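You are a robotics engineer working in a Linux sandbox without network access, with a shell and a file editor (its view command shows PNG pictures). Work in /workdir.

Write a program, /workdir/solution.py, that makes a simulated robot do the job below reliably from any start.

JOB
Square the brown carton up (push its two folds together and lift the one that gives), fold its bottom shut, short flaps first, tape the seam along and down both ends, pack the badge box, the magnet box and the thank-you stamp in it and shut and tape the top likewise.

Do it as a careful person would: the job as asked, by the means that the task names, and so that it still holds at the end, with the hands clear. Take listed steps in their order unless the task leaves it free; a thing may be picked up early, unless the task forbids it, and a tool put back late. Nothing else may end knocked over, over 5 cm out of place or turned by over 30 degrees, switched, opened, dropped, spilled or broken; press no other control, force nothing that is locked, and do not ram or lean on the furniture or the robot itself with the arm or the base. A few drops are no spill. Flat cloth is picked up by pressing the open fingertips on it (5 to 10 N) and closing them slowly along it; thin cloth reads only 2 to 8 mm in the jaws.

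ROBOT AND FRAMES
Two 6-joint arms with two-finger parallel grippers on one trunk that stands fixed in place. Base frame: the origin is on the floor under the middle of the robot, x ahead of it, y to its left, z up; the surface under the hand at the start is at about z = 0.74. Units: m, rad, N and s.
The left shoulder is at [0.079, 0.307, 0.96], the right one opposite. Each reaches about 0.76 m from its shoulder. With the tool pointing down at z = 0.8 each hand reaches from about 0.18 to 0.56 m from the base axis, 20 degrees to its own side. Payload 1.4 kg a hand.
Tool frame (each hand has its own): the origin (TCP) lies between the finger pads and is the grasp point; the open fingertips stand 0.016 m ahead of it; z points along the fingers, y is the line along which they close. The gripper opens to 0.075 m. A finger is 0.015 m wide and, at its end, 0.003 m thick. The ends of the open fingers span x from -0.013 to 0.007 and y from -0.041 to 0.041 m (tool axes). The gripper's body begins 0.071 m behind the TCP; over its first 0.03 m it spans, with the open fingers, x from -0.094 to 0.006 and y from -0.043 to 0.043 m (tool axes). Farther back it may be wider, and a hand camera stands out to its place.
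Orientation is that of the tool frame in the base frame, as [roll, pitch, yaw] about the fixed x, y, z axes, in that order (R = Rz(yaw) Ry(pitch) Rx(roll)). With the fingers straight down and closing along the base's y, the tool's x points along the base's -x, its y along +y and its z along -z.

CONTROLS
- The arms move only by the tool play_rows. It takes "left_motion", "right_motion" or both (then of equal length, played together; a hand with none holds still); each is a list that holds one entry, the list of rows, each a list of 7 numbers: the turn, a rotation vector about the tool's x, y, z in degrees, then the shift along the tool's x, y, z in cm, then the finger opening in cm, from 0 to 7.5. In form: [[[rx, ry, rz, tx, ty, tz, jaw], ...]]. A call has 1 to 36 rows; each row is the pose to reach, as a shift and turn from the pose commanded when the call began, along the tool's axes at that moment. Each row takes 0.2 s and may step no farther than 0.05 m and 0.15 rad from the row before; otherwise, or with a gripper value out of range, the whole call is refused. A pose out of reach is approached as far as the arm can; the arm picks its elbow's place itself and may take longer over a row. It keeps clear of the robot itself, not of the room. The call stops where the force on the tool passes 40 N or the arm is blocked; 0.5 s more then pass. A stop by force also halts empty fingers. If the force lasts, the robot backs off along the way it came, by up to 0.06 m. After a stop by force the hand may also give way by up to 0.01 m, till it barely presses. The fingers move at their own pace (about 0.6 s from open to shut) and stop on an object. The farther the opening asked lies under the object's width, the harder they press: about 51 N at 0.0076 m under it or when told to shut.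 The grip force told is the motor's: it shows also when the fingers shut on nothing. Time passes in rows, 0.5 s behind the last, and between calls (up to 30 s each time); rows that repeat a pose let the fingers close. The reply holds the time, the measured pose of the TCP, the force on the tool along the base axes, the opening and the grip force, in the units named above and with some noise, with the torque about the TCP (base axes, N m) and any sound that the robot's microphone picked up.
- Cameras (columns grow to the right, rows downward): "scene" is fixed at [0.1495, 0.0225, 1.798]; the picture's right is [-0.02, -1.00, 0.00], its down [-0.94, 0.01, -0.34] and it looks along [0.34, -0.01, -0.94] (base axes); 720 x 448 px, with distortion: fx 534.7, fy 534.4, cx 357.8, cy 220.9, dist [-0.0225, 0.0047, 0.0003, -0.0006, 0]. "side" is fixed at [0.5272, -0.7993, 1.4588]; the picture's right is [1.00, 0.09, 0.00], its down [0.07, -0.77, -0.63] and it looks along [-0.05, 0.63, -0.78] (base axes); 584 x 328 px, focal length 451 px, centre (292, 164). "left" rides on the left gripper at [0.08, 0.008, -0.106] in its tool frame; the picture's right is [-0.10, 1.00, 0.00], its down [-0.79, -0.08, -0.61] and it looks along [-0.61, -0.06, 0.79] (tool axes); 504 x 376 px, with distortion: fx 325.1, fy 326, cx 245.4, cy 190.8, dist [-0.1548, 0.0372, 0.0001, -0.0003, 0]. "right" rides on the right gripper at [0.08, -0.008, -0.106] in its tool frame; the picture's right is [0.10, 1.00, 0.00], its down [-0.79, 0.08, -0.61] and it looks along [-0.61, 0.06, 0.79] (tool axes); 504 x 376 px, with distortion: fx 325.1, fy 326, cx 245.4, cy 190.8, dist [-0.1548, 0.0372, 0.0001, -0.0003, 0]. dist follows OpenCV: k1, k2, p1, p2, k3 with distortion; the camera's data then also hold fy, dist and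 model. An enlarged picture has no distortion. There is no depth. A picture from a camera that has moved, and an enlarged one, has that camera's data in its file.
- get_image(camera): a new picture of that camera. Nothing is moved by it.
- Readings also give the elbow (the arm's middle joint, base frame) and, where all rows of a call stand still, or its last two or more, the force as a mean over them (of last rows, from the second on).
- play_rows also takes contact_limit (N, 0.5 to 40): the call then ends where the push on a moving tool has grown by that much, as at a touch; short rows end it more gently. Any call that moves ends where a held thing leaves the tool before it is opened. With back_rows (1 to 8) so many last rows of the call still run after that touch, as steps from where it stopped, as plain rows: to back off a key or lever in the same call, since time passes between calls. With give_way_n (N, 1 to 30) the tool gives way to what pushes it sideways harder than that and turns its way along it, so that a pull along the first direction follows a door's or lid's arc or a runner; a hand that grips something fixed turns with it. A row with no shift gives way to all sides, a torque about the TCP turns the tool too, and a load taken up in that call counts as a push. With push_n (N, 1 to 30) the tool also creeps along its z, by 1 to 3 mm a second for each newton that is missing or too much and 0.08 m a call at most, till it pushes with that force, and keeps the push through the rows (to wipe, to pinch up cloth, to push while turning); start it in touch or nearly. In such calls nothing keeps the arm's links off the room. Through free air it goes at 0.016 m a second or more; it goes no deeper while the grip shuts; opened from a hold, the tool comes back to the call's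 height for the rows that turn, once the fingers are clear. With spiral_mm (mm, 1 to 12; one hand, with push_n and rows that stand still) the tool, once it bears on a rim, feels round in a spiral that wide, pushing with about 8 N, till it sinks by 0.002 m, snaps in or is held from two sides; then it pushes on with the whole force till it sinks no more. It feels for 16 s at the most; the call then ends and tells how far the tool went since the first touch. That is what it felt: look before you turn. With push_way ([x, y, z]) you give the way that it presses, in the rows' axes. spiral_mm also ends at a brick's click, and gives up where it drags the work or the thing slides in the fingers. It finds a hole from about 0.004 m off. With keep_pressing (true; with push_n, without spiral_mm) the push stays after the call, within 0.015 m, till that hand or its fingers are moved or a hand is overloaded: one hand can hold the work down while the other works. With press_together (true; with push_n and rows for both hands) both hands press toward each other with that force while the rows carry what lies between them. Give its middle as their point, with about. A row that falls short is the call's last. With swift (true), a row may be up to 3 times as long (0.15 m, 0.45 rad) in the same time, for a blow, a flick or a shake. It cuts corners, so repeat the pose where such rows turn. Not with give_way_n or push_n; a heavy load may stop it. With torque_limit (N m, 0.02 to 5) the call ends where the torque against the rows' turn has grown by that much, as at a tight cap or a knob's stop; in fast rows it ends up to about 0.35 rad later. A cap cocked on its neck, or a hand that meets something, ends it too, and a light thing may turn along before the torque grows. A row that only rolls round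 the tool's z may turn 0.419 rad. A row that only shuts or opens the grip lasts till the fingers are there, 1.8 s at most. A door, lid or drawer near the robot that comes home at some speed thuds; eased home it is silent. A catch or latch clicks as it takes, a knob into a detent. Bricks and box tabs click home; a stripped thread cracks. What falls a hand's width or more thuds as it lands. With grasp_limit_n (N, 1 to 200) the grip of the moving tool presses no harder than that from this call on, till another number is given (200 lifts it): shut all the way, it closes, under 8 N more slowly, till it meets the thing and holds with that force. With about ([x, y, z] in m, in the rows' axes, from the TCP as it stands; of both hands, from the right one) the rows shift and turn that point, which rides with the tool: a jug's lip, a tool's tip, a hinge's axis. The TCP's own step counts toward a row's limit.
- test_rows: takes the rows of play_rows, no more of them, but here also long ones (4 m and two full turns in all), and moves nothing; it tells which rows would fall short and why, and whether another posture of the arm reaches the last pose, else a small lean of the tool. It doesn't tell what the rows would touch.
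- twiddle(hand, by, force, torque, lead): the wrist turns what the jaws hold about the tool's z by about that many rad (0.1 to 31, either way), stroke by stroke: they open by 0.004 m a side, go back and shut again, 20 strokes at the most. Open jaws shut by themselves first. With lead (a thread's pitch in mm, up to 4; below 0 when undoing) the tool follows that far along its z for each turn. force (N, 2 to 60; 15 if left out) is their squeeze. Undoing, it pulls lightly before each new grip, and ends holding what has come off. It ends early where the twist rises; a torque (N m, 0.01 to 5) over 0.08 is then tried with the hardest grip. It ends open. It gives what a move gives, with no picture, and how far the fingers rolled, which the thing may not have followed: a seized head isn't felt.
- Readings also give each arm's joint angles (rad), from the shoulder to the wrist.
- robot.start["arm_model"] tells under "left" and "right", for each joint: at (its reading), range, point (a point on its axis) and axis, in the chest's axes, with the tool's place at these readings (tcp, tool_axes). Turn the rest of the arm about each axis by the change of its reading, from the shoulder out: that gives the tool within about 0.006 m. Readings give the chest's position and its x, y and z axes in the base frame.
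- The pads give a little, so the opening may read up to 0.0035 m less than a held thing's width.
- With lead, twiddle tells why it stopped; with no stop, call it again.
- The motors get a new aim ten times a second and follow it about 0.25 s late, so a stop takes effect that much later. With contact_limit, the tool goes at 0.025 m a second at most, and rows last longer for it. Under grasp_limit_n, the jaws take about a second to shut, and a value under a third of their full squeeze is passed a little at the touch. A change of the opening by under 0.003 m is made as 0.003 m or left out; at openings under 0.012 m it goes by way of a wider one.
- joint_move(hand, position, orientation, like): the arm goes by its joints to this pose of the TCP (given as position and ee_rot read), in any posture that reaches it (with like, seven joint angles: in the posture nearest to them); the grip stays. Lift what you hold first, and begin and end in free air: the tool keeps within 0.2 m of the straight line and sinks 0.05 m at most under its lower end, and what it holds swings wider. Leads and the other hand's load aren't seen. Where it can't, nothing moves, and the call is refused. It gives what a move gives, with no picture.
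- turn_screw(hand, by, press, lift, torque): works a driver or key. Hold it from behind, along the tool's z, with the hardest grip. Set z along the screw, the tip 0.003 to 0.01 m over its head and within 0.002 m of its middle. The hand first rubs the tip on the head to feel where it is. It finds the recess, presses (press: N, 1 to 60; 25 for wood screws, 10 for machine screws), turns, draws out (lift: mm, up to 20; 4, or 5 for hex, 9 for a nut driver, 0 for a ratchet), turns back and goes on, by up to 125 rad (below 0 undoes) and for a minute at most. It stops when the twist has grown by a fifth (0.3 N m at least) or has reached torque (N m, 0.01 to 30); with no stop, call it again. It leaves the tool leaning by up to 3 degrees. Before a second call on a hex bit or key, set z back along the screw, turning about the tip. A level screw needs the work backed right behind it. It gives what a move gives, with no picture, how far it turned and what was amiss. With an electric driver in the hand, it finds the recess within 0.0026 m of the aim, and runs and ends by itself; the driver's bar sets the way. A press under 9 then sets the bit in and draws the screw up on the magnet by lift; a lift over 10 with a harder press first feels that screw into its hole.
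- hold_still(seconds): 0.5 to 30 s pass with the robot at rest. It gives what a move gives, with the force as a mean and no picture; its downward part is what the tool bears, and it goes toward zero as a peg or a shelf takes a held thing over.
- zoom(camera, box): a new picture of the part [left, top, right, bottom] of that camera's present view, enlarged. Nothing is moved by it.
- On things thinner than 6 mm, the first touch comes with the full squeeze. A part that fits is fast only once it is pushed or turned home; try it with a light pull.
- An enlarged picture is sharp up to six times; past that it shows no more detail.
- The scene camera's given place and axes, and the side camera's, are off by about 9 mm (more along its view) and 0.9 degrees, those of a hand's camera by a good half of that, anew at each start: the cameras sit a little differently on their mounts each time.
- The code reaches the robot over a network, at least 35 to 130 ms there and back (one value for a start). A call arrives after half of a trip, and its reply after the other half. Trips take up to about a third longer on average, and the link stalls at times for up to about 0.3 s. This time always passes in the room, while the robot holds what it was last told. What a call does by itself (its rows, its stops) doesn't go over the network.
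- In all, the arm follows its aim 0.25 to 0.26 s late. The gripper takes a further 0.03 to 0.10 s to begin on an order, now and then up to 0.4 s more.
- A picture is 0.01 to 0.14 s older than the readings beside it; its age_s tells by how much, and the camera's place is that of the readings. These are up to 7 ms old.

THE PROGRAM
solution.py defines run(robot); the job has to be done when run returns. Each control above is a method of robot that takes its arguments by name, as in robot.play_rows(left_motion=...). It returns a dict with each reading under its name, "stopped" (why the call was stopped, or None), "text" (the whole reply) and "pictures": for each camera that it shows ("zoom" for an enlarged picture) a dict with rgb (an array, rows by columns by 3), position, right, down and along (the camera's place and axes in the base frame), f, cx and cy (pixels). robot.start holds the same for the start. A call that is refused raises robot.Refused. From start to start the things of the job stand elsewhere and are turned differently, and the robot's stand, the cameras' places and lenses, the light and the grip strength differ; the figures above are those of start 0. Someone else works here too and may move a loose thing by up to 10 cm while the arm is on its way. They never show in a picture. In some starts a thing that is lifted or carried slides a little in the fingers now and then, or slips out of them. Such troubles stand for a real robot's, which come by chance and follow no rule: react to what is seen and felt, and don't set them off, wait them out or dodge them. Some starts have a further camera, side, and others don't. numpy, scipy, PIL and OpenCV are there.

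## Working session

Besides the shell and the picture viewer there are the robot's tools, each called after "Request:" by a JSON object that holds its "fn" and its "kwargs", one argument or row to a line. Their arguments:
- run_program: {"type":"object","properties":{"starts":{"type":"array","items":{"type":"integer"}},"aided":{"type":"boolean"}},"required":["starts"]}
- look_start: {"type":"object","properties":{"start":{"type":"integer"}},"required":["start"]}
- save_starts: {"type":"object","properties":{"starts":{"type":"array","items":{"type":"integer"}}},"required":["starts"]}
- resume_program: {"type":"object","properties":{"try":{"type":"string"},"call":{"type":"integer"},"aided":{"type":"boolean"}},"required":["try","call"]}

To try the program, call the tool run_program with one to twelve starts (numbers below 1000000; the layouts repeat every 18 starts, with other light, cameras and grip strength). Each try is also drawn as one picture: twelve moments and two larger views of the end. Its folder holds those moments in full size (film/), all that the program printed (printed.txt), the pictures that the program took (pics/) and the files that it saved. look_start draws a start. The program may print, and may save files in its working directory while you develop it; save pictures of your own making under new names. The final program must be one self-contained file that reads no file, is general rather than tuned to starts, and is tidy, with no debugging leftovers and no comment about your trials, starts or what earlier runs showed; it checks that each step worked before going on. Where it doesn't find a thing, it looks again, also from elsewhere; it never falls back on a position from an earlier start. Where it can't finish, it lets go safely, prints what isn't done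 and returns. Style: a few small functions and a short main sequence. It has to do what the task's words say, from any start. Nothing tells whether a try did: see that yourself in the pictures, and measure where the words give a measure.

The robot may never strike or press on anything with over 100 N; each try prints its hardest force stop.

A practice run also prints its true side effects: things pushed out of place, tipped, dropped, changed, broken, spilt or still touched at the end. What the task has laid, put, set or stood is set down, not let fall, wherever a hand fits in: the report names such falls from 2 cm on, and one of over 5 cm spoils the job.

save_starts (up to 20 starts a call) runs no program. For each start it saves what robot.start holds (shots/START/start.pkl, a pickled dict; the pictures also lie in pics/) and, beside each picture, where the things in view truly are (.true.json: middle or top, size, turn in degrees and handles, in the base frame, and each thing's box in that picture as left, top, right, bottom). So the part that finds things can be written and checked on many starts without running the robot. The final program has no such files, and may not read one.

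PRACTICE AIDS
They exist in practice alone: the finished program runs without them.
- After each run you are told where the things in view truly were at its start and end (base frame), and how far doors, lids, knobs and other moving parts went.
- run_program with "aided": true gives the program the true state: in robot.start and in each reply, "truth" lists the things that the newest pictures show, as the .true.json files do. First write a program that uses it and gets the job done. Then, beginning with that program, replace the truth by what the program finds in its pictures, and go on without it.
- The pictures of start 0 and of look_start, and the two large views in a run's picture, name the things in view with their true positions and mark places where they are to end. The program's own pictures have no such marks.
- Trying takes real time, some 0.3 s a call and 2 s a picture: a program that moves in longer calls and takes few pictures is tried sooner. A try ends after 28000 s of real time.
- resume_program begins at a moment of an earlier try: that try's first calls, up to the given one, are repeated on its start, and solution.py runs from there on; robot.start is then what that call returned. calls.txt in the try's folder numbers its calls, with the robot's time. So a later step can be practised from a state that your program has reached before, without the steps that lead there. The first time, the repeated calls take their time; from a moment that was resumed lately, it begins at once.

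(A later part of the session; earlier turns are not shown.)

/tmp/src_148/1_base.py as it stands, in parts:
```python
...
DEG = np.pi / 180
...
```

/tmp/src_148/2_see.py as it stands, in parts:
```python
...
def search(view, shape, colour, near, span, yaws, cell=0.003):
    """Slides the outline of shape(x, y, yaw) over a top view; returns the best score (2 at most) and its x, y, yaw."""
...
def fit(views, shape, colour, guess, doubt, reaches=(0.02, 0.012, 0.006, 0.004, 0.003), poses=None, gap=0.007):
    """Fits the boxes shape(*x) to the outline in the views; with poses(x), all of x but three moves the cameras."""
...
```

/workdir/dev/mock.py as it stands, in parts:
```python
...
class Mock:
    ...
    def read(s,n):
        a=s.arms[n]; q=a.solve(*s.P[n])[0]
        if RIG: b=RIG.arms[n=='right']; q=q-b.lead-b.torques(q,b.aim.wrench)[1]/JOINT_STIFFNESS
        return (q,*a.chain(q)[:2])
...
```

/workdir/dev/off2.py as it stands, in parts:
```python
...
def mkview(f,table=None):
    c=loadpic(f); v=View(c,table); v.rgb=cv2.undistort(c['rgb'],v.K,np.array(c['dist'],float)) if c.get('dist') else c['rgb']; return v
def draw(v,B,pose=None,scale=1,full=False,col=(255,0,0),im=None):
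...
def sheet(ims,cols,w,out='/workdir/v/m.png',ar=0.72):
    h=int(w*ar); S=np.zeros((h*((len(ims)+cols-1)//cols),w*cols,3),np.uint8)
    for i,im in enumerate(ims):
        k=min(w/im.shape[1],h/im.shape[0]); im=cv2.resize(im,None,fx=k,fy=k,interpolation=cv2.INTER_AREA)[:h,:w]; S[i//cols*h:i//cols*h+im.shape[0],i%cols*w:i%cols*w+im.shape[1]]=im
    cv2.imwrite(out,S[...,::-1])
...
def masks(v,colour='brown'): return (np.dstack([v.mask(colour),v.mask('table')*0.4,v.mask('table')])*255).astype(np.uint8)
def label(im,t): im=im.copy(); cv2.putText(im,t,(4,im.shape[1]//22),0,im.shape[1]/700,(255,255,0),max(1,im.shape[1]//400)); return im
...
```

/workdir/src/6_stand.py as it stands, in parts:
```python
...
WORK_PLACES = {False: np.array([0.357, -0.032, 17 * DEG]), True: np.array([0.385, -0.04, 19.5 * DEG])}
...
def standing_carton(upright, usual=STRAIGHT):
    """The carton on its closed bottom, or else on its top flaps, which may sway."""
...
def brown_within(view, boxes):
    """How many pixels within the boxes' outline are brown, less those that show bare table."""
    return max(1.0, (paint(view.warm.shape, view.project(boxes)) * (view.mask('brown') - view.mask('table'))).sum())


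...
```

```bash
cd /workdir && cat src/4_items.py src/8_u_pack.py; cat dev/off2.py; cat dev/wrap.py; cat mk.py; cat dev/x_gun.py
```

```text
# ---- the three things to pack

GENTLE = 15
ASIDE = 0.3


def spot_item(item, view, near=np.array([0.45, 0.15]), span=0.35):
    return spot(view, item_shape(item), item.colour, near, span, np.arange(-90, 90, 10) * DEG,
                least=1.3 if item is STAMP else 1.0)


def grasps(item, place, ways):
    """For each lean, sideways lean and twist in ways: a pose to look from, and the grasp of an item."""
    for forward, sideways, twist in ways:
        for yaw in sorted((place[2], place[2] + np.pi), key=lambda yaw: -np.cos(yaw)):
            along = heading(yaw + twist * DEG)
            R = turn(sideways * DEG * along) @ frame(lean(along, forward), cross(Z, along))
            p = on_table(place, max(0.023 + 0.0002 * abs(sideways), item.size[2] - 0.005) - 0.0001 * forward)
            yield [Aim(p - R @ [-0.025, 0, 0.1], R, OPEN), Aim(p, R)]


def drag(rig, item, place):
    """Pulls an item nearer to the middle of the table, with a fingertip on its top."""
    top, way = on_table(place, item.size[2]), np.sign(MIDDLE[0] - place[0]) * X
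    plans = [[touch(top + along * way + up * Z, R, -force * Z, 0)
              for along, up, force in ((0.04, 0.06, 0), (0, 0.01, 0), (0, 0, 3), (0.07, 0, 3), (0.07, 0.06, 0))]
             for tilt, skew, roll in product((30, 45, 60), (0, 0.7, -0.7), range(0, 360, 45))
             for R in [frame(lean(skew * Y - way, tilt), Y) @ turn(roll * DEG * Z)]]
    arm, plan = max(((arm, arm.easiest(plans)) for arm in rig.arms), key=lambda pair: pair[0].ease(pair[1]))
    rig.travel({**{other: other.home for other in rig.arms}, arm: plan[0]})
    rig.go(arm, *plan[1:], step=0.01, rows=3)


def plan_grasp(rig, item, upright, place):
    """The arm and its aims for taking an item: squarely with the left hand if it can, else in any way that holds."""
    ways = [(forward, 0, 0) for forward in ((0,) if upright else (0, 10, 20, 30, -10))]
    plan = rig.left.easiest(grasps(item, place, ways), 0.1, 0.04, above=0.04)
    if plan:
        return rig.left, plan
    twists = (0, 20, -20, 90) if item.size[0] < 0.065 else (0, 20, -20)
    ways = sorted(((forward, sideways, twist) for forward in range(0, 60, 10) for sideways in (0, 15, -15)
                   for twist in twists), key=lambda way: way[0] + 2 * abs(way[1]) + 2 * abs(wrap(way[2], 90)))
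    for least in (0.05, -0.02):
        for arm in rig.arms:
            plan = arm.easiest(grasps(item, place, ways), 0.1, least, above=0.005)
            if plan:
                return arm, plan
    drag(rig, item, place)
    raise Trouble(f'the {item.name} lay out of reach')


def reach_for(rig, name, searcher, spotter, planner):
    """Brings open fingers round a thing, looking at it from close by first; returns the arm."""
    place = rig.places.pop(name, None)
    for looks in range(5):
        place = find(rig, searcher, name, spotter) if place is None else place
        arm, (above, grasp) = planner(place)
        rig.travel({**{other: other.home for other in rig.arms}, arm: above}, hold=1)
        expected, place = place, spotter(rig.look(arm), place, 0.13)
        note('item', name, place)  #dev
        if place is None and looks:
            place = expected  # Glare can hide it from close by, though it was just seen there.
        if place is None:
            continue
        turned = wrap(place[2] - expected[2], np.pi)
        if norm((place - expected)[:2]) < 0.02 and abs(turned) < 0.15:
            R = turn(turned * Z)
            grasp = Aim(on_table(place) + R @ (grasp.p - on_table(expected)), R @ grasp.R, OPEN)
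            rig.go(arm, grasp._replace(p=grasp.p + 0.035 * Z), step=0.02)
            rig.settle([arm], 0.003)
            rig.go(arm, grasp, step=0.012)
            rig.places[name] = place
            return arm
    raise Trouble(f'the {name} could not be taken')


def take(rig, item, upright=False):
    """Takes an item; returns the arm that holds it."""
    arm = reach_for(rig, item.name, rig.left, partial(spot_item, item), partial(plan_grasp, rig, item, upright))
    rig.grip([arm], 0, rows=5, grasp_limit_n=GENTLE)
    check(0.018 < arm.gap < 0.07, f'the {item.name} is not in the fingers')
    arm.taken_from = arm.aim
    return arm


def let_go(rig, arm, jaw):
    arm.taken_from = None
    rig.grip([arm], jaw, grasp_limit_n=200)


def put_back(rig, arm):
    """Sets what a hand holds down where it was taken from."""
    p, R = arm.taken_from[:2]
    rig.travel({arm: arm.above(arm.taken_from, 0.15)})
    rig.go(arm, Aim(p + 0.03 * Z, R), step=0.02)
    rig.go(arm, Aim(p + 0.002 * Z, R), step=0.007)
    arm.weight = 0.0
    rig.go(arm, Aim(p, R), rows=2)
    let_go(rig, arm, arm.gap + 0.028)
    rig.go(arm, arm.above(arm.aim, 0.08), hold=0)


def free_spots(rig, item):
    """Places with room for an item, those well to the left first."""
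    others = [rig.places[other.name][:2] for other in ITEMS if other is not item and other.name in rig.places]
    x, y, yaw = rig.places['carton']
    spots = [np.array([ahead, left]) for left in (0.325, 0.37, 0.25, 0.18, 0.11, 0.04, -0.02)
             for ahead in np.arange(0.28, 0.53, 0.02)]
    return [spot for spot in spots if all(norm(spot - other) > 0.098 for other in others)
            and (np.abs((spot - [x, y]) @ turn(yaw * Z)[:2, :2]) > [0.185, 0.24]).any()]


def set_aside(rig, item, arm):
    """Sets the item in the hand down as far out of the carton's way as the arm can."""
    held, yaw = arm.aim, wrap(rig.places[item.name][2], np.pi)
    down, = arm.easiest(([Aim(on_table(spot, held.p[2] - TABLE + 0.002), turn(by * Z) @ held.R)]
                         for spot in free_spots(rig, item) for by in (-yaw, np.pi - yaw, -yaw / 2)), 0.05, above=0.005)
    rig.go(arm, Aim(held.p + 0.045 * Z, held.R), Aim(down.p + 0.045 * Z, down.R), swing=0.14, hold=0)
    check(arm.gap > 0.018, f'the {item.name} slipped from the fingers')
    rig.go(arm, down, step=0.012)
    let_go(rig, arm, OPEN)
    rig.go(arm, arm.above(down, 0.08), hold=0)
    rig.places[item.name] = np.r_[down.p[:2], yaw + turn_of(down.R @ held.R.T)[2]]


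def clear_table(rig):
    """Makes room for the carton."""
    rig.rest()
    view = rig.overview()
    for item in ITEMS:
        place = spot_item(item, view)
        rig.places[item.name] = find(rig, rig.left, item.name, partial(spot_item, item)) if place is None else place
    for item in sorted(ITEMS, key=lambda item: norm(rig.places[item.name][:2] - [0.3, ASIDE])):
        for _ in range(3):
            x, y, _ = rig.places[item.name]
            if y < ASIDE or not 0.27 < x < 0.53:
                set_aside(rig, item, take(rig, item))



# ---- packing

Slot = namedtuple('Slot', 'item v level lean')
SLOTS = Slot(BADGE, 0.025, 0, 0), Slot(MAGNET, -0.035, 0, 7), Slot(STAMP, 0.023, BADGE.size[2], 0)
FLOOR = TABLE + 2 * CARD + 0.001


def take_upright(rig, item):
    """Takes an item from straight above with the left hand, after laying it within that hand's reach if need be."""
    for _ in range(3):
        arm = take(rig, item, upright=True)
        along = heading(rig.places[item.name][2])
        if arm is rig.left and arm.aim.R[2, 2] < -0.999 and abs(arm.aim.R[:, 0] @ along) > 0.99:
            return arm
        set_aside(rig, item, arm)
    raise Trouble(f'the {item.name} cannot be taken from above')


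def way_in(box, slot, height):
    """The aims that lower the hand to a slot. It only just fits in the carton, lengthwise."""
    levels = 0.975, 0.89, 0.835, FLOOR + slot.level + height
    return [Aim(box.at(0.006, share * slot.v, z - box.c[2]), turn(-(slot.lean + more) * DEG * box.u) @ frame(-Z, box.v))
            for z, share, more in zip(levels, (0.5, 0.8, 1, 1), (16, 6, 0, 0))]


def seen_inside(rig, box, item):
    view = rig.overview(box.c, 0.4)
    u, v = np.meshgrid(np.arange(-0.105, 0.105, 0.002), np.arange(-0.072, 0.072, 0.002))
    area = sample(view.mask(item.colour), view.project(box.at(u[..., None], v[..., None], -0.065))).sum() * 0.002 ** 2
    note('inside', item.name, round(area / item.size[0] / item.size[1], 2))  #dev
    return area > 0.15 * item.size[0] * item.size[1]


def put_in(rig, slot):
    item = slot.item
    arm = take_upright(rig, item)
    del rig.places[item.name]
    rig.shift({arm: 0.09 * Z})
    box = find_box(rig)
    way = way_in(box, slot, arm.taken_from.p[2] - TABLE)
    check(arm.ease(way) > -0.15, 'the carton is out of reach')
    try:
        rig.travel({arm: way[0]}, hold=1)
        check(arm.gap > 0.018, f'the {item.name} slipped from the fingers')
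        rig.go(arm, *way[1:3], step=0.015)
        rig.settle([arm])
        rig.go(arm, way[3], step=0.008)
        note('in', rig.look(arm) and item.name)  #dev
        check(arm.pose()[0][2] < way[3].p[2] + 0.02, f'the {item.name} does not go down into the carton')
        let_go(rig, arm, item.size[1] + 0.008)
    finally:
        if not arm.taken_from or arm.gap < 0.018 and abs((arm.point() - box.c) @ box.v) < 0.045:
            rig.packed.append(item.name)
    rig.go(arm, *way[2::-1], step=0.02, hold=0)


def retrieve(rig, box, item):
    """Finds an item that has gone astray. If it lies by the carton, slides that away and lays the item aside."""
    place = rig.places[item.name] = find(rig, rig.left, item.name, partial(spot_item, item))
    u, v = (on_table(place) - box.c) @ np.column_stack([box.u, box.v])
    if abs(u) < 0.19 and abs(v) < 0.17:
        slide(rig, box.place, box.place - np.sign(v) * min(0.19 - abs(v), 0.11) * box.v)
        set_aside(rig, item, take(rig, item))
        bring_to_work_place(rig)


def pack(rig):
    """Sets the two boxes side by side in the carton, and the stamp on top."""
    for slot in SLOTS:
        box, item = bring_to_work_place(rig), slot.item
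        if item.name in rig.packed or item is not STAMP and seen_inside(rig, box, item):
            continue
        if item.name not in rig.places:
            retrieve(rig, box, item)
        put_in(rig, slot)
import glob,os,json,pickle,sys,time
if os.path.exists('/workdir/v/m.png'): os.remove('/workdir/v/m.png')
for f in sorted(glob.glob('/workdir/src/[0-8]_*.py')): exec(compile(open(f).read(),f,'exec'))
np.set_printoptions(precision=3,suppress=True,linewidth=200)
def loadpic(f):
    c=json.load(open(f[:-4]+'.json')); c['rgb']=np.ascontiguousarray(cv2.imread(f)[...,::-1]); return c
def mkview(f,table=None):
    c=loadpic(f); v=View(c,table); v.rgb=cv2.undistort(c['rgb'],v.K,np.array(c['dist'],float)) if c.get('dist') else c['rgb']; return v
def draw(v,B,pose=None,scale=1,full=False,col=(255,0,0),im=None):
    im=cv2.resize(v.rgb,None,fx=scale,fy=scale) if im is None else im
    if B is None: return im
    if full:
        for b in v.project(B,pose):
            for i,j in EDGES: cv2.line(im,*[tuple(np.clip(np.round((b[k]+0.5)*scale-0.5),-9999,9999).astype(int).tolist()) for k in(i,j)],col,1)
    else:
        for q in outline(v,B,pose,0.005)[1]: cv2.circle(im,tuple(np.round((q+0.5)*scale-0.5).astype(int).tolist()),1,col,-1)
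    return im
def sheet(ims,cols,w,out='/workdir/v/m.png',ar=0.72):
    h=int(w*ar); S=np.zeros((h*((len(ims)+cols-1)//cols),w*cols,3),np.uint8)
    for i,im in enumerate(ims):
        k=min(w/im.shape[1],h/im.shape[0]); im=cv2.resize(im,None,fx=k,fy=k,interpolation=cv2.INTER_AREA)[:h,:w]; S[i//cols*h:i//cols*h+im.shape[0],i%cols*w:i%cols*w+im.shape[1]]=im
    cv2.imwrite(out,S[...,::-1])
def true_flat(T):
    P=[];Q=[]
    for k,q in(('c',(-0.075,0)),('c back wall',(0.075,0)),('c left wall',(-0.11,0)),('c back top flap',(0.075,0.0888)),('c back bottom flap',(0.075,-0.0888)),('c front top flap',(-0.075,0.0888)),('c front bottom flap',(-0.075,-0.0888)),('c left top flap',(-0.11,0.085)),('c left bottom flap',(-0.11,-0.085))):
        if k in T: P.append(T[k]['centre'][:2]); Q.append((q[1],-q[0]))
    P=np.array(P);Q=np.array(Q); zp=(P-P.mean(0))@[1,1j]; zq=(Q-Q.mean(0))@[1,1j]; yaw=np.angle((zp*zq.conj()).sum())
    return np.array((*(P.mean(0)-turn(yaw*Z)[:2,:2]@Q.mean(0)),yaw))
LAY=pickle.load(open('/workdir/dev/lay.pkl','rb'))
def rundir(r):
    r,*st=str(r).split(':'); return glob.glob('/workdir/runs/%03d_start%s'%(int(r),st[0] if st else '*'))[0]
def views(r,who=None,cam=None):
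    d=rundir(r); P=pickle.load(open(d+'/pics.pkl','rb'))
    fs=sorted([f for f in glob.glob(d+'/pics/*.png') if not os.path.basename(f).startswith('000')],key=lambda f:int(os.path.basename(f).split('_')[0]))[-len(P):]
    out=[]
    for f,e in zip(fs,P):
        if (who is None or e['who'] in who.split()) and (cam is None or any(f.endswith(c+'.png') for c in cam.split())): out.append((f,e))
    return out
def getview(fe):
    f,e=fe; v=mkview(f,e['table']); v.p,v.R=e['p'],e['R']; v.e=e; v.name=f"#{e['n']} {os.path.basename(f)[:-4]}"; return v
def masks(v,colour='brown'): return (np.dstack([v.mask(colour),v.mask('table')*0.4,v.mask('table')])*255).astype(np.uint8)
def label(im,t): im=im.copy(); cv2.putText(im,t,(4,im.shape[1]//22),0,im.shape[1]/700,(255,255,0),max(1,im.shape[1]//400)); return im
def rigof(r,step):
    d,state,name=pickle.loads(pickle.load(open(rundir(r)+'/snaps.pkl','rb'))[step][1]); A=Arm('left',1),Arm('right',-1)
    for a,st in zip(A,state['arms']): a.__dict__.update(st); a.aim=Aim(*a.aim)
    return A,state

import pickle,inspect,traceback,sys
np.set_printoptions(precision=3,suppress=True,linewidth=220)
_LOG=open('log.txt','w'); D=dict(n=0,T={},gauge=np.zeros(3),gp=np.zeros(3),pics=[],notes=[],t=0); RIG=None
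def log(*a): print(*a,file=_LOG,flush=True)
def mm(v): return '['+' '.join(str(int(round(1000*x))) for x in v)+']'
def ii(v): return '['+' '.join(str(int(round(x))) for x in v)+']'
def mine(p): return D['gp']+[*D['gauge'][:2],0]+turn(D['gauge'][2]*Z)@(np.array(p)-D['gp'])
def true_flat(T):
    P=[];Q=[]
    for k,q in(('c',(-0.075,0)),('c back wall',(0.075,0)),('c back top flap',(0.075,0.0888)),('c back bottom flap',(0.075,-0.0888)),('c front top flap',(-0.075,0.0888)),('c front bottom flap',(-0.075,-0.0888))):
        if k in T: P.append(T[k]['centre'][:2]); Q.append((q[1],-q[0]))
    P=np.array(P);Q=np.array(Q); zp=(P-P.mean(0))@[1,1j]; zq=(Q-Q.mean(0))@[1,1j]; yaw=np.angle((zp*zq.conj()).sum())
    return np.array((*(P.mean(0)-turn(yaw*Z)[:2,:2]@Q.mean(0)),yaw))
def true_box(T=None):
    T=T or D['T']; H2=np.array(T['c right wall']['pivot']); H4=np.array(T['c left wall']['pivot']); a=-unit(T['c left wall']['axis']); u=unit(next(T[k]['axis'] for k in('c front top flap','c back top flap','c front bottom flap','c back bottom flap','zz') if k in T or k=='zz')); G=turn(D['gauge'][2]*Z)
    return mine((H2+H4)/2),G@a,G@u
def box_line():
    T=D['T']
    try:
        C,a,u=true_box(); f=lambda e:'/'.join(str(int(round(T[f'c {w} {e} flap']['now']))) if f'c {w} {e} flap' in T else '?' for w in('left','right','front','back'))
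        return f"C{mm(C)} el{np.degrees(np.arcsin(a[2])):.0f} az{wrap(np.arctan2(u[1],u[0]),np.pi)/DEG:.0f} W{T['c left wall']['now']:.0f} B{f('bottom')} T{f('top')}"
    except KeyError: return ''
class Proxy:
    def __init__(s,robot): s.r=robot; s.Refused=robot.Refused; s.start=robot.start; s.see(robot.start)
    def see(s,r):
        D['fresh']={t['name'].replace('brown carton','c').strip():t for t in r.get('truth',[])}; D['T'].update(D['fresh']); D['t']=r.get('time',D['t'])
    def __getattr__(s,name):
        def call(**k):
            r=getattr(s.r,name)(**k); D['n']+=1; s.see(r); D['r']=r
            who=[f.function for f in inspect.stack(0)[1:9] if f.function not in('send','move','go','travel','grip','shift','swing','settle','look','overview','attempt','f','run','<lambda>','<module>')]; D['who']=who[0] if who else ''
            if name in('get_image','zoom'): log(f"#{D['n']} pic {k['camera']} {D['who']}")
            else: D['pending']=name
            return r
        return call
_take=Rig.take_in
def take_in(s,r):
    _take(s,r)
    if D.pop('pending',None) and s.left.aim:
        t=f"#{D['n']} {D['t']:.0f}s {D['who']}"
        for a in s.arms:
            if norm(a.aim.p-a.home.p)>0.01:
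                p,R=a.pose(); t+=f" |{a.name[0]}{mm(a.point())} e{mm(p-a.aim.p)}{norm(turn_of(R.T@a.aim.R))/DEG:.0f}d F{ii(r[a.name+'_ft_force'])} g{a.gap*1000:.0f}"
                dq=a.read-a.motors(a.aim)[0]
                if np.abs(dq).max()>0.12 and not a.aim.wrench.any() or globals().get('QQ'): t+=f" q{ii(a.read/DEG)} dq{ii(dq/DEG)} sent{ii(a.solve(*a.sent)[0]/DEG)}"
        log(t,box_line(),*[f'{k}:{v}' for k,v in r.items() if k=='heard' or k=='stopped' and v or 'reach' in k or 'leant' in k])
Rig.take_in=take_in
def _wrap_view(fn):
    def f(s,*a,**k):
        v=fn(s,*a,**k); D['pics'].append(dict(n=D['n'],p=v.p,R=v.R,table=v.table,T=dict(D['T']),fresh=list(D['fresh']),who=D['who'],arms=[x.pose() for x in s.arms],gauge=(D['gauge'],D['gp']))); return v
    return f
Rig.look=_wrap_view(Rig.look); Rig.overview=_wrap_view(Rig.overview)
def gun_true(gun):
    from scipy.optimize import least_squares
    G=D['T']['teal tape gun']; c=np.array(G['centre']); Gz=turn(D['gauge'][2]*Z); R0=Gz.T@gun.arm.pose()[1]@gun.R
    def res(w):
        R=turn(w)@R0; return np.r_[(R@[-0.0935,-0.017,0]-np.array(G['handles'][0])+c)/0.0005,wrap(np.arctan2(R[1,0],R[0,0])/DEG-G['yaw'],180)/0.3,(np.arccos(R[2,2])/DEG-G['tilt'])/0.3,w/0.3]
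    return mine(c),Gz@turn(least_squares(res,np.zeros(3)).x)@R0
def true_rim():
    C,a,u=true_box(); u=unit(u*[1,1,0]); u=u*np.sign(u[0]); return C+a*np.sign(a[2])*LONG_WALL/2,np.array([u,cross(Z,u),Z])
def note(kind,*a,**k):
    T=D['T']
    try:
        if not T: log('  '+kind,*[x for x in a if not isinstance(x,Fit)])
        elif kind=='cal':
            F=a[0]; log('  cal seen %.2f matched %.2f'%(F.seen,F.matched),'z',np.round(F.x[9:]/np.r_[ARM_DOUBT,ARM_DOUBT],1).tolist().__repr__().replace(', ',' '))
            tf=true_flat(T); D['gauge']=F.x[:3]-tf; D['gp']=np.r_[tf[:2],0]; log('  gauge',np.round(D['gauge']*[1000,1000,1/DEG],1))
        elif kind=='item' and a[1] is not None: t=T[a[0].replace('tape','teal tape')]; log('  item',a[0],mm(a[1][:2]),'err',mm(a[1][:2]-mine(t['centre'])[:2]),round(wrap((a[1][2]-D['gauge'][2])/DEG-t['yaw'],180)))
        elif kind=='flat': tf=true_flat(T); log('  flat',np.round(a[0]*[1000,1000,1/DEG],1),'err',mm(a[0][:2]-mine([*tf[:2],0])[:2]),round(wrap(a[0][2]-D['gauge'][2]-tf[2])/DEG,1))
        elif kind=='lying': log('  lying',np.round(a[0]*[1000,1000,1/DEG,1/DEG],1),round(a[1],2),a[2],'true',box_line())
        elif kind=='gun':
            gun,box=a[:2]; c,R=gun_true(gun); p,Rt=gun.arm.pose(); Rg=Rt@gun.R; C,A=true_rim(); P=c+R@ROLLER
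            log('  gun',*a[2:],'in hand',mm(Rg.T@(c+R@GUN_GRIP[0]-p-Rt@gun.p-Rg@GUN_GRIP[0])),np.round(turn_of(Rg.T@R)/DEG,1),'roller true',mm(A@(P-C)),'read',mm(np.array([box.u,box.v,Z])@(gun.roller()-box.c)),'al',round(np.arcsin(-R[2,0])/DEG),*(['dq',np.round((gun.arm.read-gun.arm.motors(gun.arm.aim)[0])/DEG,1),'q',ii(gun.arm.read/DEG),'F',ii(D['r']['right_ft_force'])] if globals().get('DQ') else []))
        elif kind=='box': log('  box',mm(a[0][:2]),ii(a[0][2:]/DEG),round(a[1],2),round(a[2],2),'true',box_line())
        else: log('  '+kind,*a)
    except KeyError: log('  '+kind,*a)
def run(robot):
    global RIG
    P=Proxy(robot); first=0
    if 'RESUME' in globals():
        d,state,name=pickle.loads(RESUME); D.update(d); D['pics']=[]; rig=Rig.__new__(Rig); rig.robot=P; rig.left,rig.right=rig.arms=Arm('left',1),Arm('right',-1)
        for a,st in zip(rig.arms,state.pop('arms')): a.__dict__.update(st); a.aim=Aim(*a.aim)
        v=View.__new__(View); v.__dict__.update(state.pop('scene')); v.warm=np.zeros(v.warm); rig.scene=v; rig.upright=False; rig.packed=[]; rig.flap_shift=ZERO; rig.gun_astray=False; rig.short_flaps=95 if name.startswith(('fold_long_flaps','tape')) else 0; rig.__dict__.update(state); first=STEPS.index(name) if name in STEPS else 0
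    else: rig=Rig(P)
    RIG=rig; snaps={}
    def snap(name):
        st={k:v for k,v in rig.__dict__.items() if k not in('robot','left','right','arms','scene','heard')}; st['heard']=[]
        st['arms']=[{**{k:v for k,v in a.__dict__.items() if k!='home'},'aim':tuple(a.aim)} for a in rig.arms]
        st['scene']={**{k:getattr(rig.scene,k) for k in('K','p','R','given','table','arm')},'warm':rig.scene.warm.shape}
        snaps[name]=(D['n'],pickle.dumps(({k:D[k] for k in('n','T','gauge','gp','t')},st,name))); pickle.dump(snaps,open('snaps.pkl','wb')); pickle.dump(D['pics'],open('pics.pkl','wb'))
    try:
        for name in STEPS[first:]:
            snap(name); log(f"== {name} #{D['n']} {D['t']:.0f}s",box_line())
            if not attempt(rig,globals()[name.rstrip('0123456789')],globals().get('TRIES',7)): log('== FAILED',name); break
        else: snap('end'); log(f"== end #{D['n']} {D['t']:.0f}s",box_line())
    except Exception: log('== CRASH',traceback.format_exc())
    pickle.dump(D['pics'],open('pics.pkl','wb'))
#!/usr/bin/env python3
# mk.py [-r RUN[_startN] STEP] [-s "steps"] [-t tries] [extra files]
import sys,glob,pickle,os,argparse
a=argparse.ArgumentParser(); a.add_argument('-r',nargs=2); a.add_argument('-s'); a.add_argument('-u'); a.add_argument('-t',type=int); a.add_argument('files',nargs='*'); a=a.parse_args()
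src=''.join(open(f).read() for f in sorted(glob.glob('src/*.py'))+['dev/wrap.py']+a.files)
if a.s: src+='\nSTEPS=%r\n'%a.s.split()
if a.u: src+='\nSTEPS=STEPS[:STEPS.index(%r)+1]\n'%a.u
if a.t: src+='\nTRIES=%d\n'%a.t
if a.r:
    r,*st=a.r[0].split(':'); d=glob.glob('runs/%03d_start%s'%(int(r),st[0] if st else '*'))[0]; n,b=pickle.load(open(d+'/snaps.pkl','rb'))[a.r[1]]; src+='\nRESUME=%r\n'%b; print(os.path.basename(d),'call',n)
compile(src,'s','exec'); open('solution.py','w').write(src)

def regun(rig):
    D['n']=CALL
    for arm in rig.arms: rig.swing(arm, arm.home)
    right_gun(rig)
CALL=309
```

```bash
cd /workdir && for s in 114 119 123; do echo == $s; cat runs/148_start$s/printed.txt | cut -c1-220 | tail -14; ls runs/148_start$s; ls runs/148_start$s/pics | wc -l; done
```

```text
== 114
pack: the badge box is not in the fingers
tape: stopped in row 7 (right hand): the held thing left the tool; the commanded pose is now the measured one
tape: the tape gun is nowhere to be seen
tape: the tape gun is nowhere to be seen
tape: the tape gun is nowhere to be seen
tape: the tape gun is nowhere to be seen
tape: the tape gun is nowhere to be seen
tape: the tape gun is nowhere to be seen
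Not done: tape the top
calls.txt
film
film.png
pics
printed.txt
solution.py
344
== 119
clear_table: stopped in row 12 (left hand): the held thing left the tool; the commanded pose is now the measured one
tape: stopped in row 8 (right hand): the held thing left the tool; the commanded pose is now the measured one
tape: the tape gun is nowhere to be seen
tape: the tape gun is nowhere to be seen
tape: the tape gun is nowhere to be seen
tape: the tape gun is nowhere to be seen
tape: the tape gun is nowhere to be seen
tape: the tape gun is nowhere to be seen
Not done: tape the top
calls.txt
film
film.png
pics
printed.txt
solution.py
332
== 123
turn_over: the carton could not be turned over
turn_over: the carton could not be turned over
turn_over: the carton could not be turned over
turn_over: the carton could not be turned over
turn_over: the carton could not be turned over
turn_over: the carton could not be turned over
turn_over: the carton could not be turned over
Not done: turn the carton over; pack the three things; fold the top's short flaps; fold the top's long flaps; tape the top
calls.txt
film
film.png
pics
printed.txt
solution.py
198
```

```bash
cd /workdir && ls runs/148_start123/pics | grep png | tr '\n' ' ' | cut -c1-1800; echo; sed -n '255,330p' runs/148_start123/calls.txt | cut -c1-120 | tr '\n' ';' | cut -c1-2500; echo; grep -n "stopp" runs/148_start114/calls.txt runs/148_start119/calls.txt | cut -c1-200; head -3 runs/148_start114/calls.txt
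```

```text
000_left.png 000_right.png 000_scene.png 000_side.png 003_scene.png 004_zoom.png 007_left.png 011_left.png 014_left.png 017_left.png 021_left.png 024_left.png 027_left.png 031_left.png 034_left.png 039_right.png 042_right.png 046_right.png 049_right.png 052_right.png 056_right.png 059_right.png 063_right.png 066_right.png 068_zoom.png 072_scene.png 074_left.png 087_left.png 098_left.png 110_zoom.png 111_scene.png 112_zoom.png 120_scene.png 121_zoom.png 143_zoom.png 156_zoom.png 157_zoom.png 169_zoom.png 170_zoom.png 181_zoom.png 197_zoom.png 198_zoom.png 209_zoom.png 223_zoom.png 236_zoom.png 237_zoom.png 238_scene.png 240_right.png 247_zoom.png 257_zoom.png 259_zoom.png 294_zoom.png 308_zoom.png 351_zoom.png 352_zoom.png 354_left.png 355_right.png 357_zoom.png 367_zoom.png 376_zoom.png 388_zoom.png 398_zoom.png 408_zoom.png 424_zoom.png 436_zoom.png 444_zoom.png 456_zoom.png 467_zoom.png 477_zoom.png 493_zoom.png 503_zoom.png 514_zoom.png 524_zoom.png 535_zoom.png 545_zoom.png 563_zoom.png 573_zoom.png 583_zoom.png 593_zoom.png 605_zoom.png 616_zoom.png 633_zoom.png 643_zoom.png 654_zoom.png 665_zoom.png 675_zoom.png 686_zoom.png 702_zoom.png 712_zoom.png 723_zoom.png 733_zoom.png 745_zoom.png 756_zoom.png 771_zoom.png 782_zoom.png 793_zoom.png 803_zoom.png 813_zoom.png 824_zoom.png 

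255 394.6 s play_rows;256 394.7 s zoom;257 396.1 s play_rows;258 397.6 s play_rows;259 399.0 s play_rows;260 400.3 s play_rows;261 401.7 s play_rows;262 403.3 s play_rows;263 404.7 s play_rows;264 406.1 s play_rows;265 407.4 s play_rows;266 408.8 s play_rows;267 410.2 s play_rows;268 411.8 s play_rows;269 413.1 s play_rows;270 413.2 s zoom;271 415.2 s play_rows;272 416.4 s play_rows;273 417.5 s play_rows;274 418.7 s play_rows;275 420.5 s play_rows;276 421.9 s play_rows;277 423.0 s play_rows;278 424.2 s play_rows;279 425.4 s play_rows;280 426.6 s play_rows;281 427.7 s play_rows;282 429.5 s play_rows;283 430.7 s play_rows;284 432.6 s play_rows;285 433.8 s play_rows;286 434.9 s play_rows;287 436.1 s play_rows;288 437.3 s play_rows;289 438.4 s play_rows;290 439.6 s play_rows;291 441.1 s play_rows;292 442.3 s play_rows;293 443.4 s play_rows;294 444.6 s play_rows;295 445.8 s play_rows;296 447.0 s play_rows;297 448.2 s play_rows;298 449.3 s play_rows;299 450.9 s play_rows;300 452.6 s play_rows;301 454.6 s play_rows;302 459.6 s play_rows;303 461.4 s play_rows;304 463.4 s play_rows;305 465.1 s play_rows;306 466.3 s play_rows;307 467.7 s play_rows;308 469.1 s play_rows;309 471.2 s play_rows;310 471.3 s zoom;311 471.8 s zoom;312 475.9 s play_rows;313 476.0 s get_image;314 476.1 s get_image;315 479.9 s play_rows;316 479.9 s zoom;317 482.5 s play_rows;318 484.3 s play_rows;319 485.2 s play_rows;320 487.2 s play_rows;321 494.0 s play_rows;322 495.4 s play_rows;323 496.6 s play_rows;324 498.8 s play_rows;325 498.8 s zoom;326 501.6 s play_rows;327 503.3 s play_rows;328 504.3 s play_rows;329 506.3 s play_rows;330 512.9 s play_rows;

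1 1.3 s joint_move
2 2.4 s joint_move
3 2.5 s get_image
```

```bash
cd /workdir && cat > /tmp/a1.py <<'E'
exec(open('dev/off2.py').read())
d='runs/148_start123/pics/'
t=mkview(d+'003_scene.png').table
ims=[]
for n in '357 367 376 388 398 408 424 436 444 456 467 477'.split():
    v=mkview(d+n+'_zoom.png',t); ims.append(label(v.rgb,n))
sheet(ims,4,400,ar=0.9)
E
python3 /tmp/a1.py
```

```text
(no output)
```

View /workdir/v/m.png

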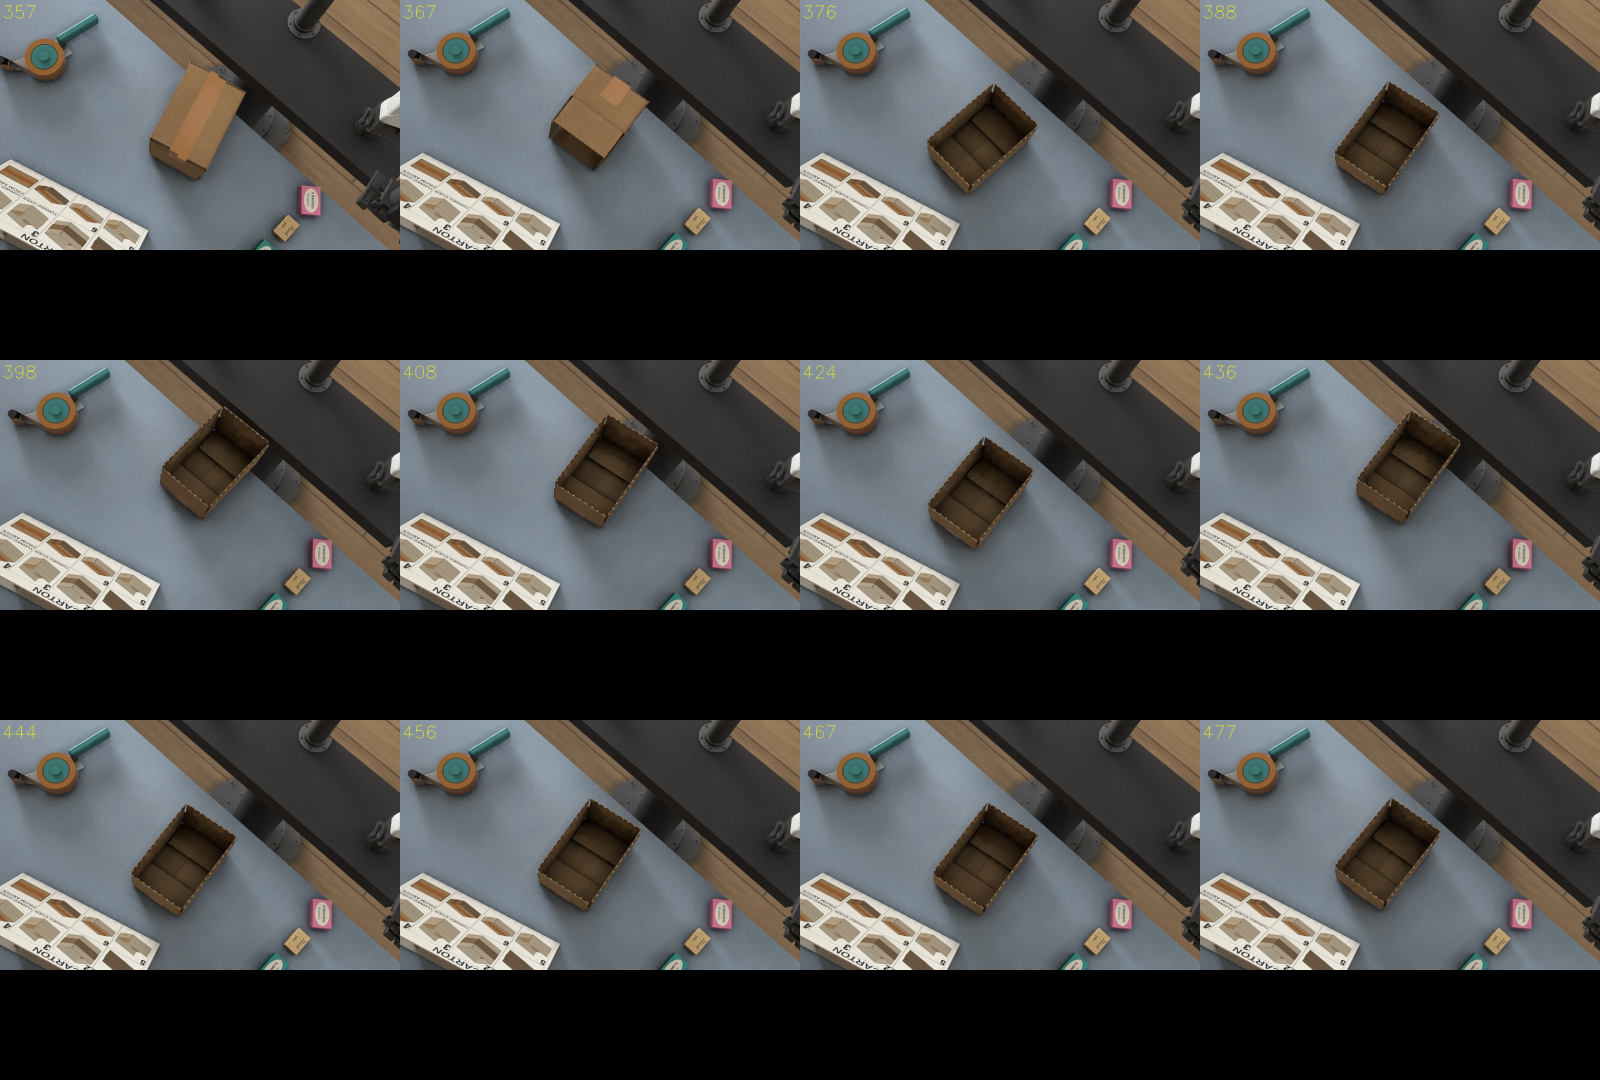

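```bash
cd /workdir && cat /tmp/t7.py; cat > /tmp/a2.py <<'E'
exec(open('dev/off2.py').read())
d='runs/148_start123/pics/'
t=mkview(d+'003_scene.png').table
ims=[]
for n in '367 376 388 424'.split():
    v=mkview(d+n+'_zoom.png',t)
    near=WORK_PLACES[True]
    im=masks(v); im2=v.rgb.copy()
    for shape,col in ((standing_carton(True),(0,255,0)),(carton_on_end,(255,0,255))):
        score, place = search(v, shape, 'brown', near[:2], 0.16, near[2] + np.arange(-40, 41, 4) * DEG)
        found = fit([v], shape, 'brown', np.r_[place, 90 * DEG], [0.02, 0.02, 0.1, 0.1])
        print(n,round(score,2),round(found.seen,2),round(found.matched,2),found.x,round(6*np.log(brown_within(v,shape(*found.x))),2),v.p)
        im2=draw(v,shape(*found.x),col=col,im=im2)
    ims+=[im2,im]
sheet(ims,4,480,ar=0.7)
E
python3 /tmp/a2.py
```

```text
exec(open('dev/off2.py').read())
import re
from multiprocessing import Pool
cv2.setNumThreads(1)
def job(d):
    out=[]
    try: V=views(d[5:8]+':'+d.split('start')[1],'find_stance')
    except Exception as e: return out
    L=open(d+'/log.txt').read().split('\n'); step=None; recs=[]
    for i,l in enumerate(L):
        if l.startswith('== '): step=l.split()[1]
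        if l.startswith('  stance'): recs.append((step,l))
    if len(recs)!=len(V): return out
    up=False
    for (step,l),fe in zip(recs,V):
        m=re.findall(r'\(([-\d.]+), array\(\[([^\]]*)\]\), ([\d.]+), ([\d.]+)\)',l)
        xs=[np.array([float(t) for t in b.split(',')]) for a,b,c,e in m]; tot=[float(a) for a,b,c,e in m]
        shapes=(lying_carton,standing_carton(False)) if step=='stand' else (standing_carton(up,STRAIGHT if up else SHUT),carton_on_end)
        v=getview(fe); ev=v.mask('brown')-v.mask('table')
        P=[paint(ev.shape,v.project(s(*x))) for s,x in zip(shapes,xs)]
        E=[float((p*ev).sum()) for p in P]; U=float((np.maximum(*P)*np.maximum(ev,0)).sum())
        w=int(np.argmax(tot)); out.append((d[5:],step,up,w,round(tot[w]-tot[1-w],2),round((E[w]-E[1-w])/U,2),round(E[w]/P[w].sum(),2),round(E[1-w]/P[1-w].sum(),2)))
        if step!='stand' and w==1: up=True
    return out
D=[f[:-8] for f in sorted(glob.glob('runs/1[0-4]*/log.txt')) if '  stance' in open(f).read()]
with Pool(4) as p: R=sum(p.map(job,D),[])
print(len(R))
for r in sorted(R,key=lambda r:r[4])[:12]: print(r)
print()
for r in sorted(R,key=lambda r:r[5])[:12]: print(r)
print()
for r in sorted(R,key=lambda r:r[6])[:4]: print(r)
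for k in (2,4,8): print(k,[round(x,2) for x in sorted(r[4]+k*r[5] for r in R)[:6]],[round(x,2) for x in sorted(r[4]+k*(r[6]-r[7]) for r in R)[:6]])
367 1.37 0.49 0.7 [ 0.365 -0.058  0.101  1.603] 59.04 [0.691 0.092 2.096]
367 1.51 0.74 0.91 [ 0.39  -0.052  0.112  1.547] 58.72 [0.691 0.092 2.096]
376 1.82 0.87 0.94 [ 0.448 -0.05  -0.083  1.63 ] 59.66 [0.691 0.092 2.096]
376 1.4 0.62 0.84 [ 0.475 -0.047 -0.092  1.526] 58.68 [0.691 0.092 2.096]
388 1.8 0.76 0.84 [ 0.438 -0.042  0.132  1.64 ] 59.42 [0.691 0.092 2.096]
388 1.41 0.54 0.72 [ 0.426 -0.042  0.127  1.554] 58.33 [0.691 0.092 2.096]
424 1.76 0.82 0.9 [ 0.439 -0.062  0.084  1.63 ] 59.5 [0.691 0.092 2.096]
424 1.41 0.66 0.91 [ 0.426 -0.059  0.083  1.53 ] 58.53 [0.691 0.092 2.096]
```

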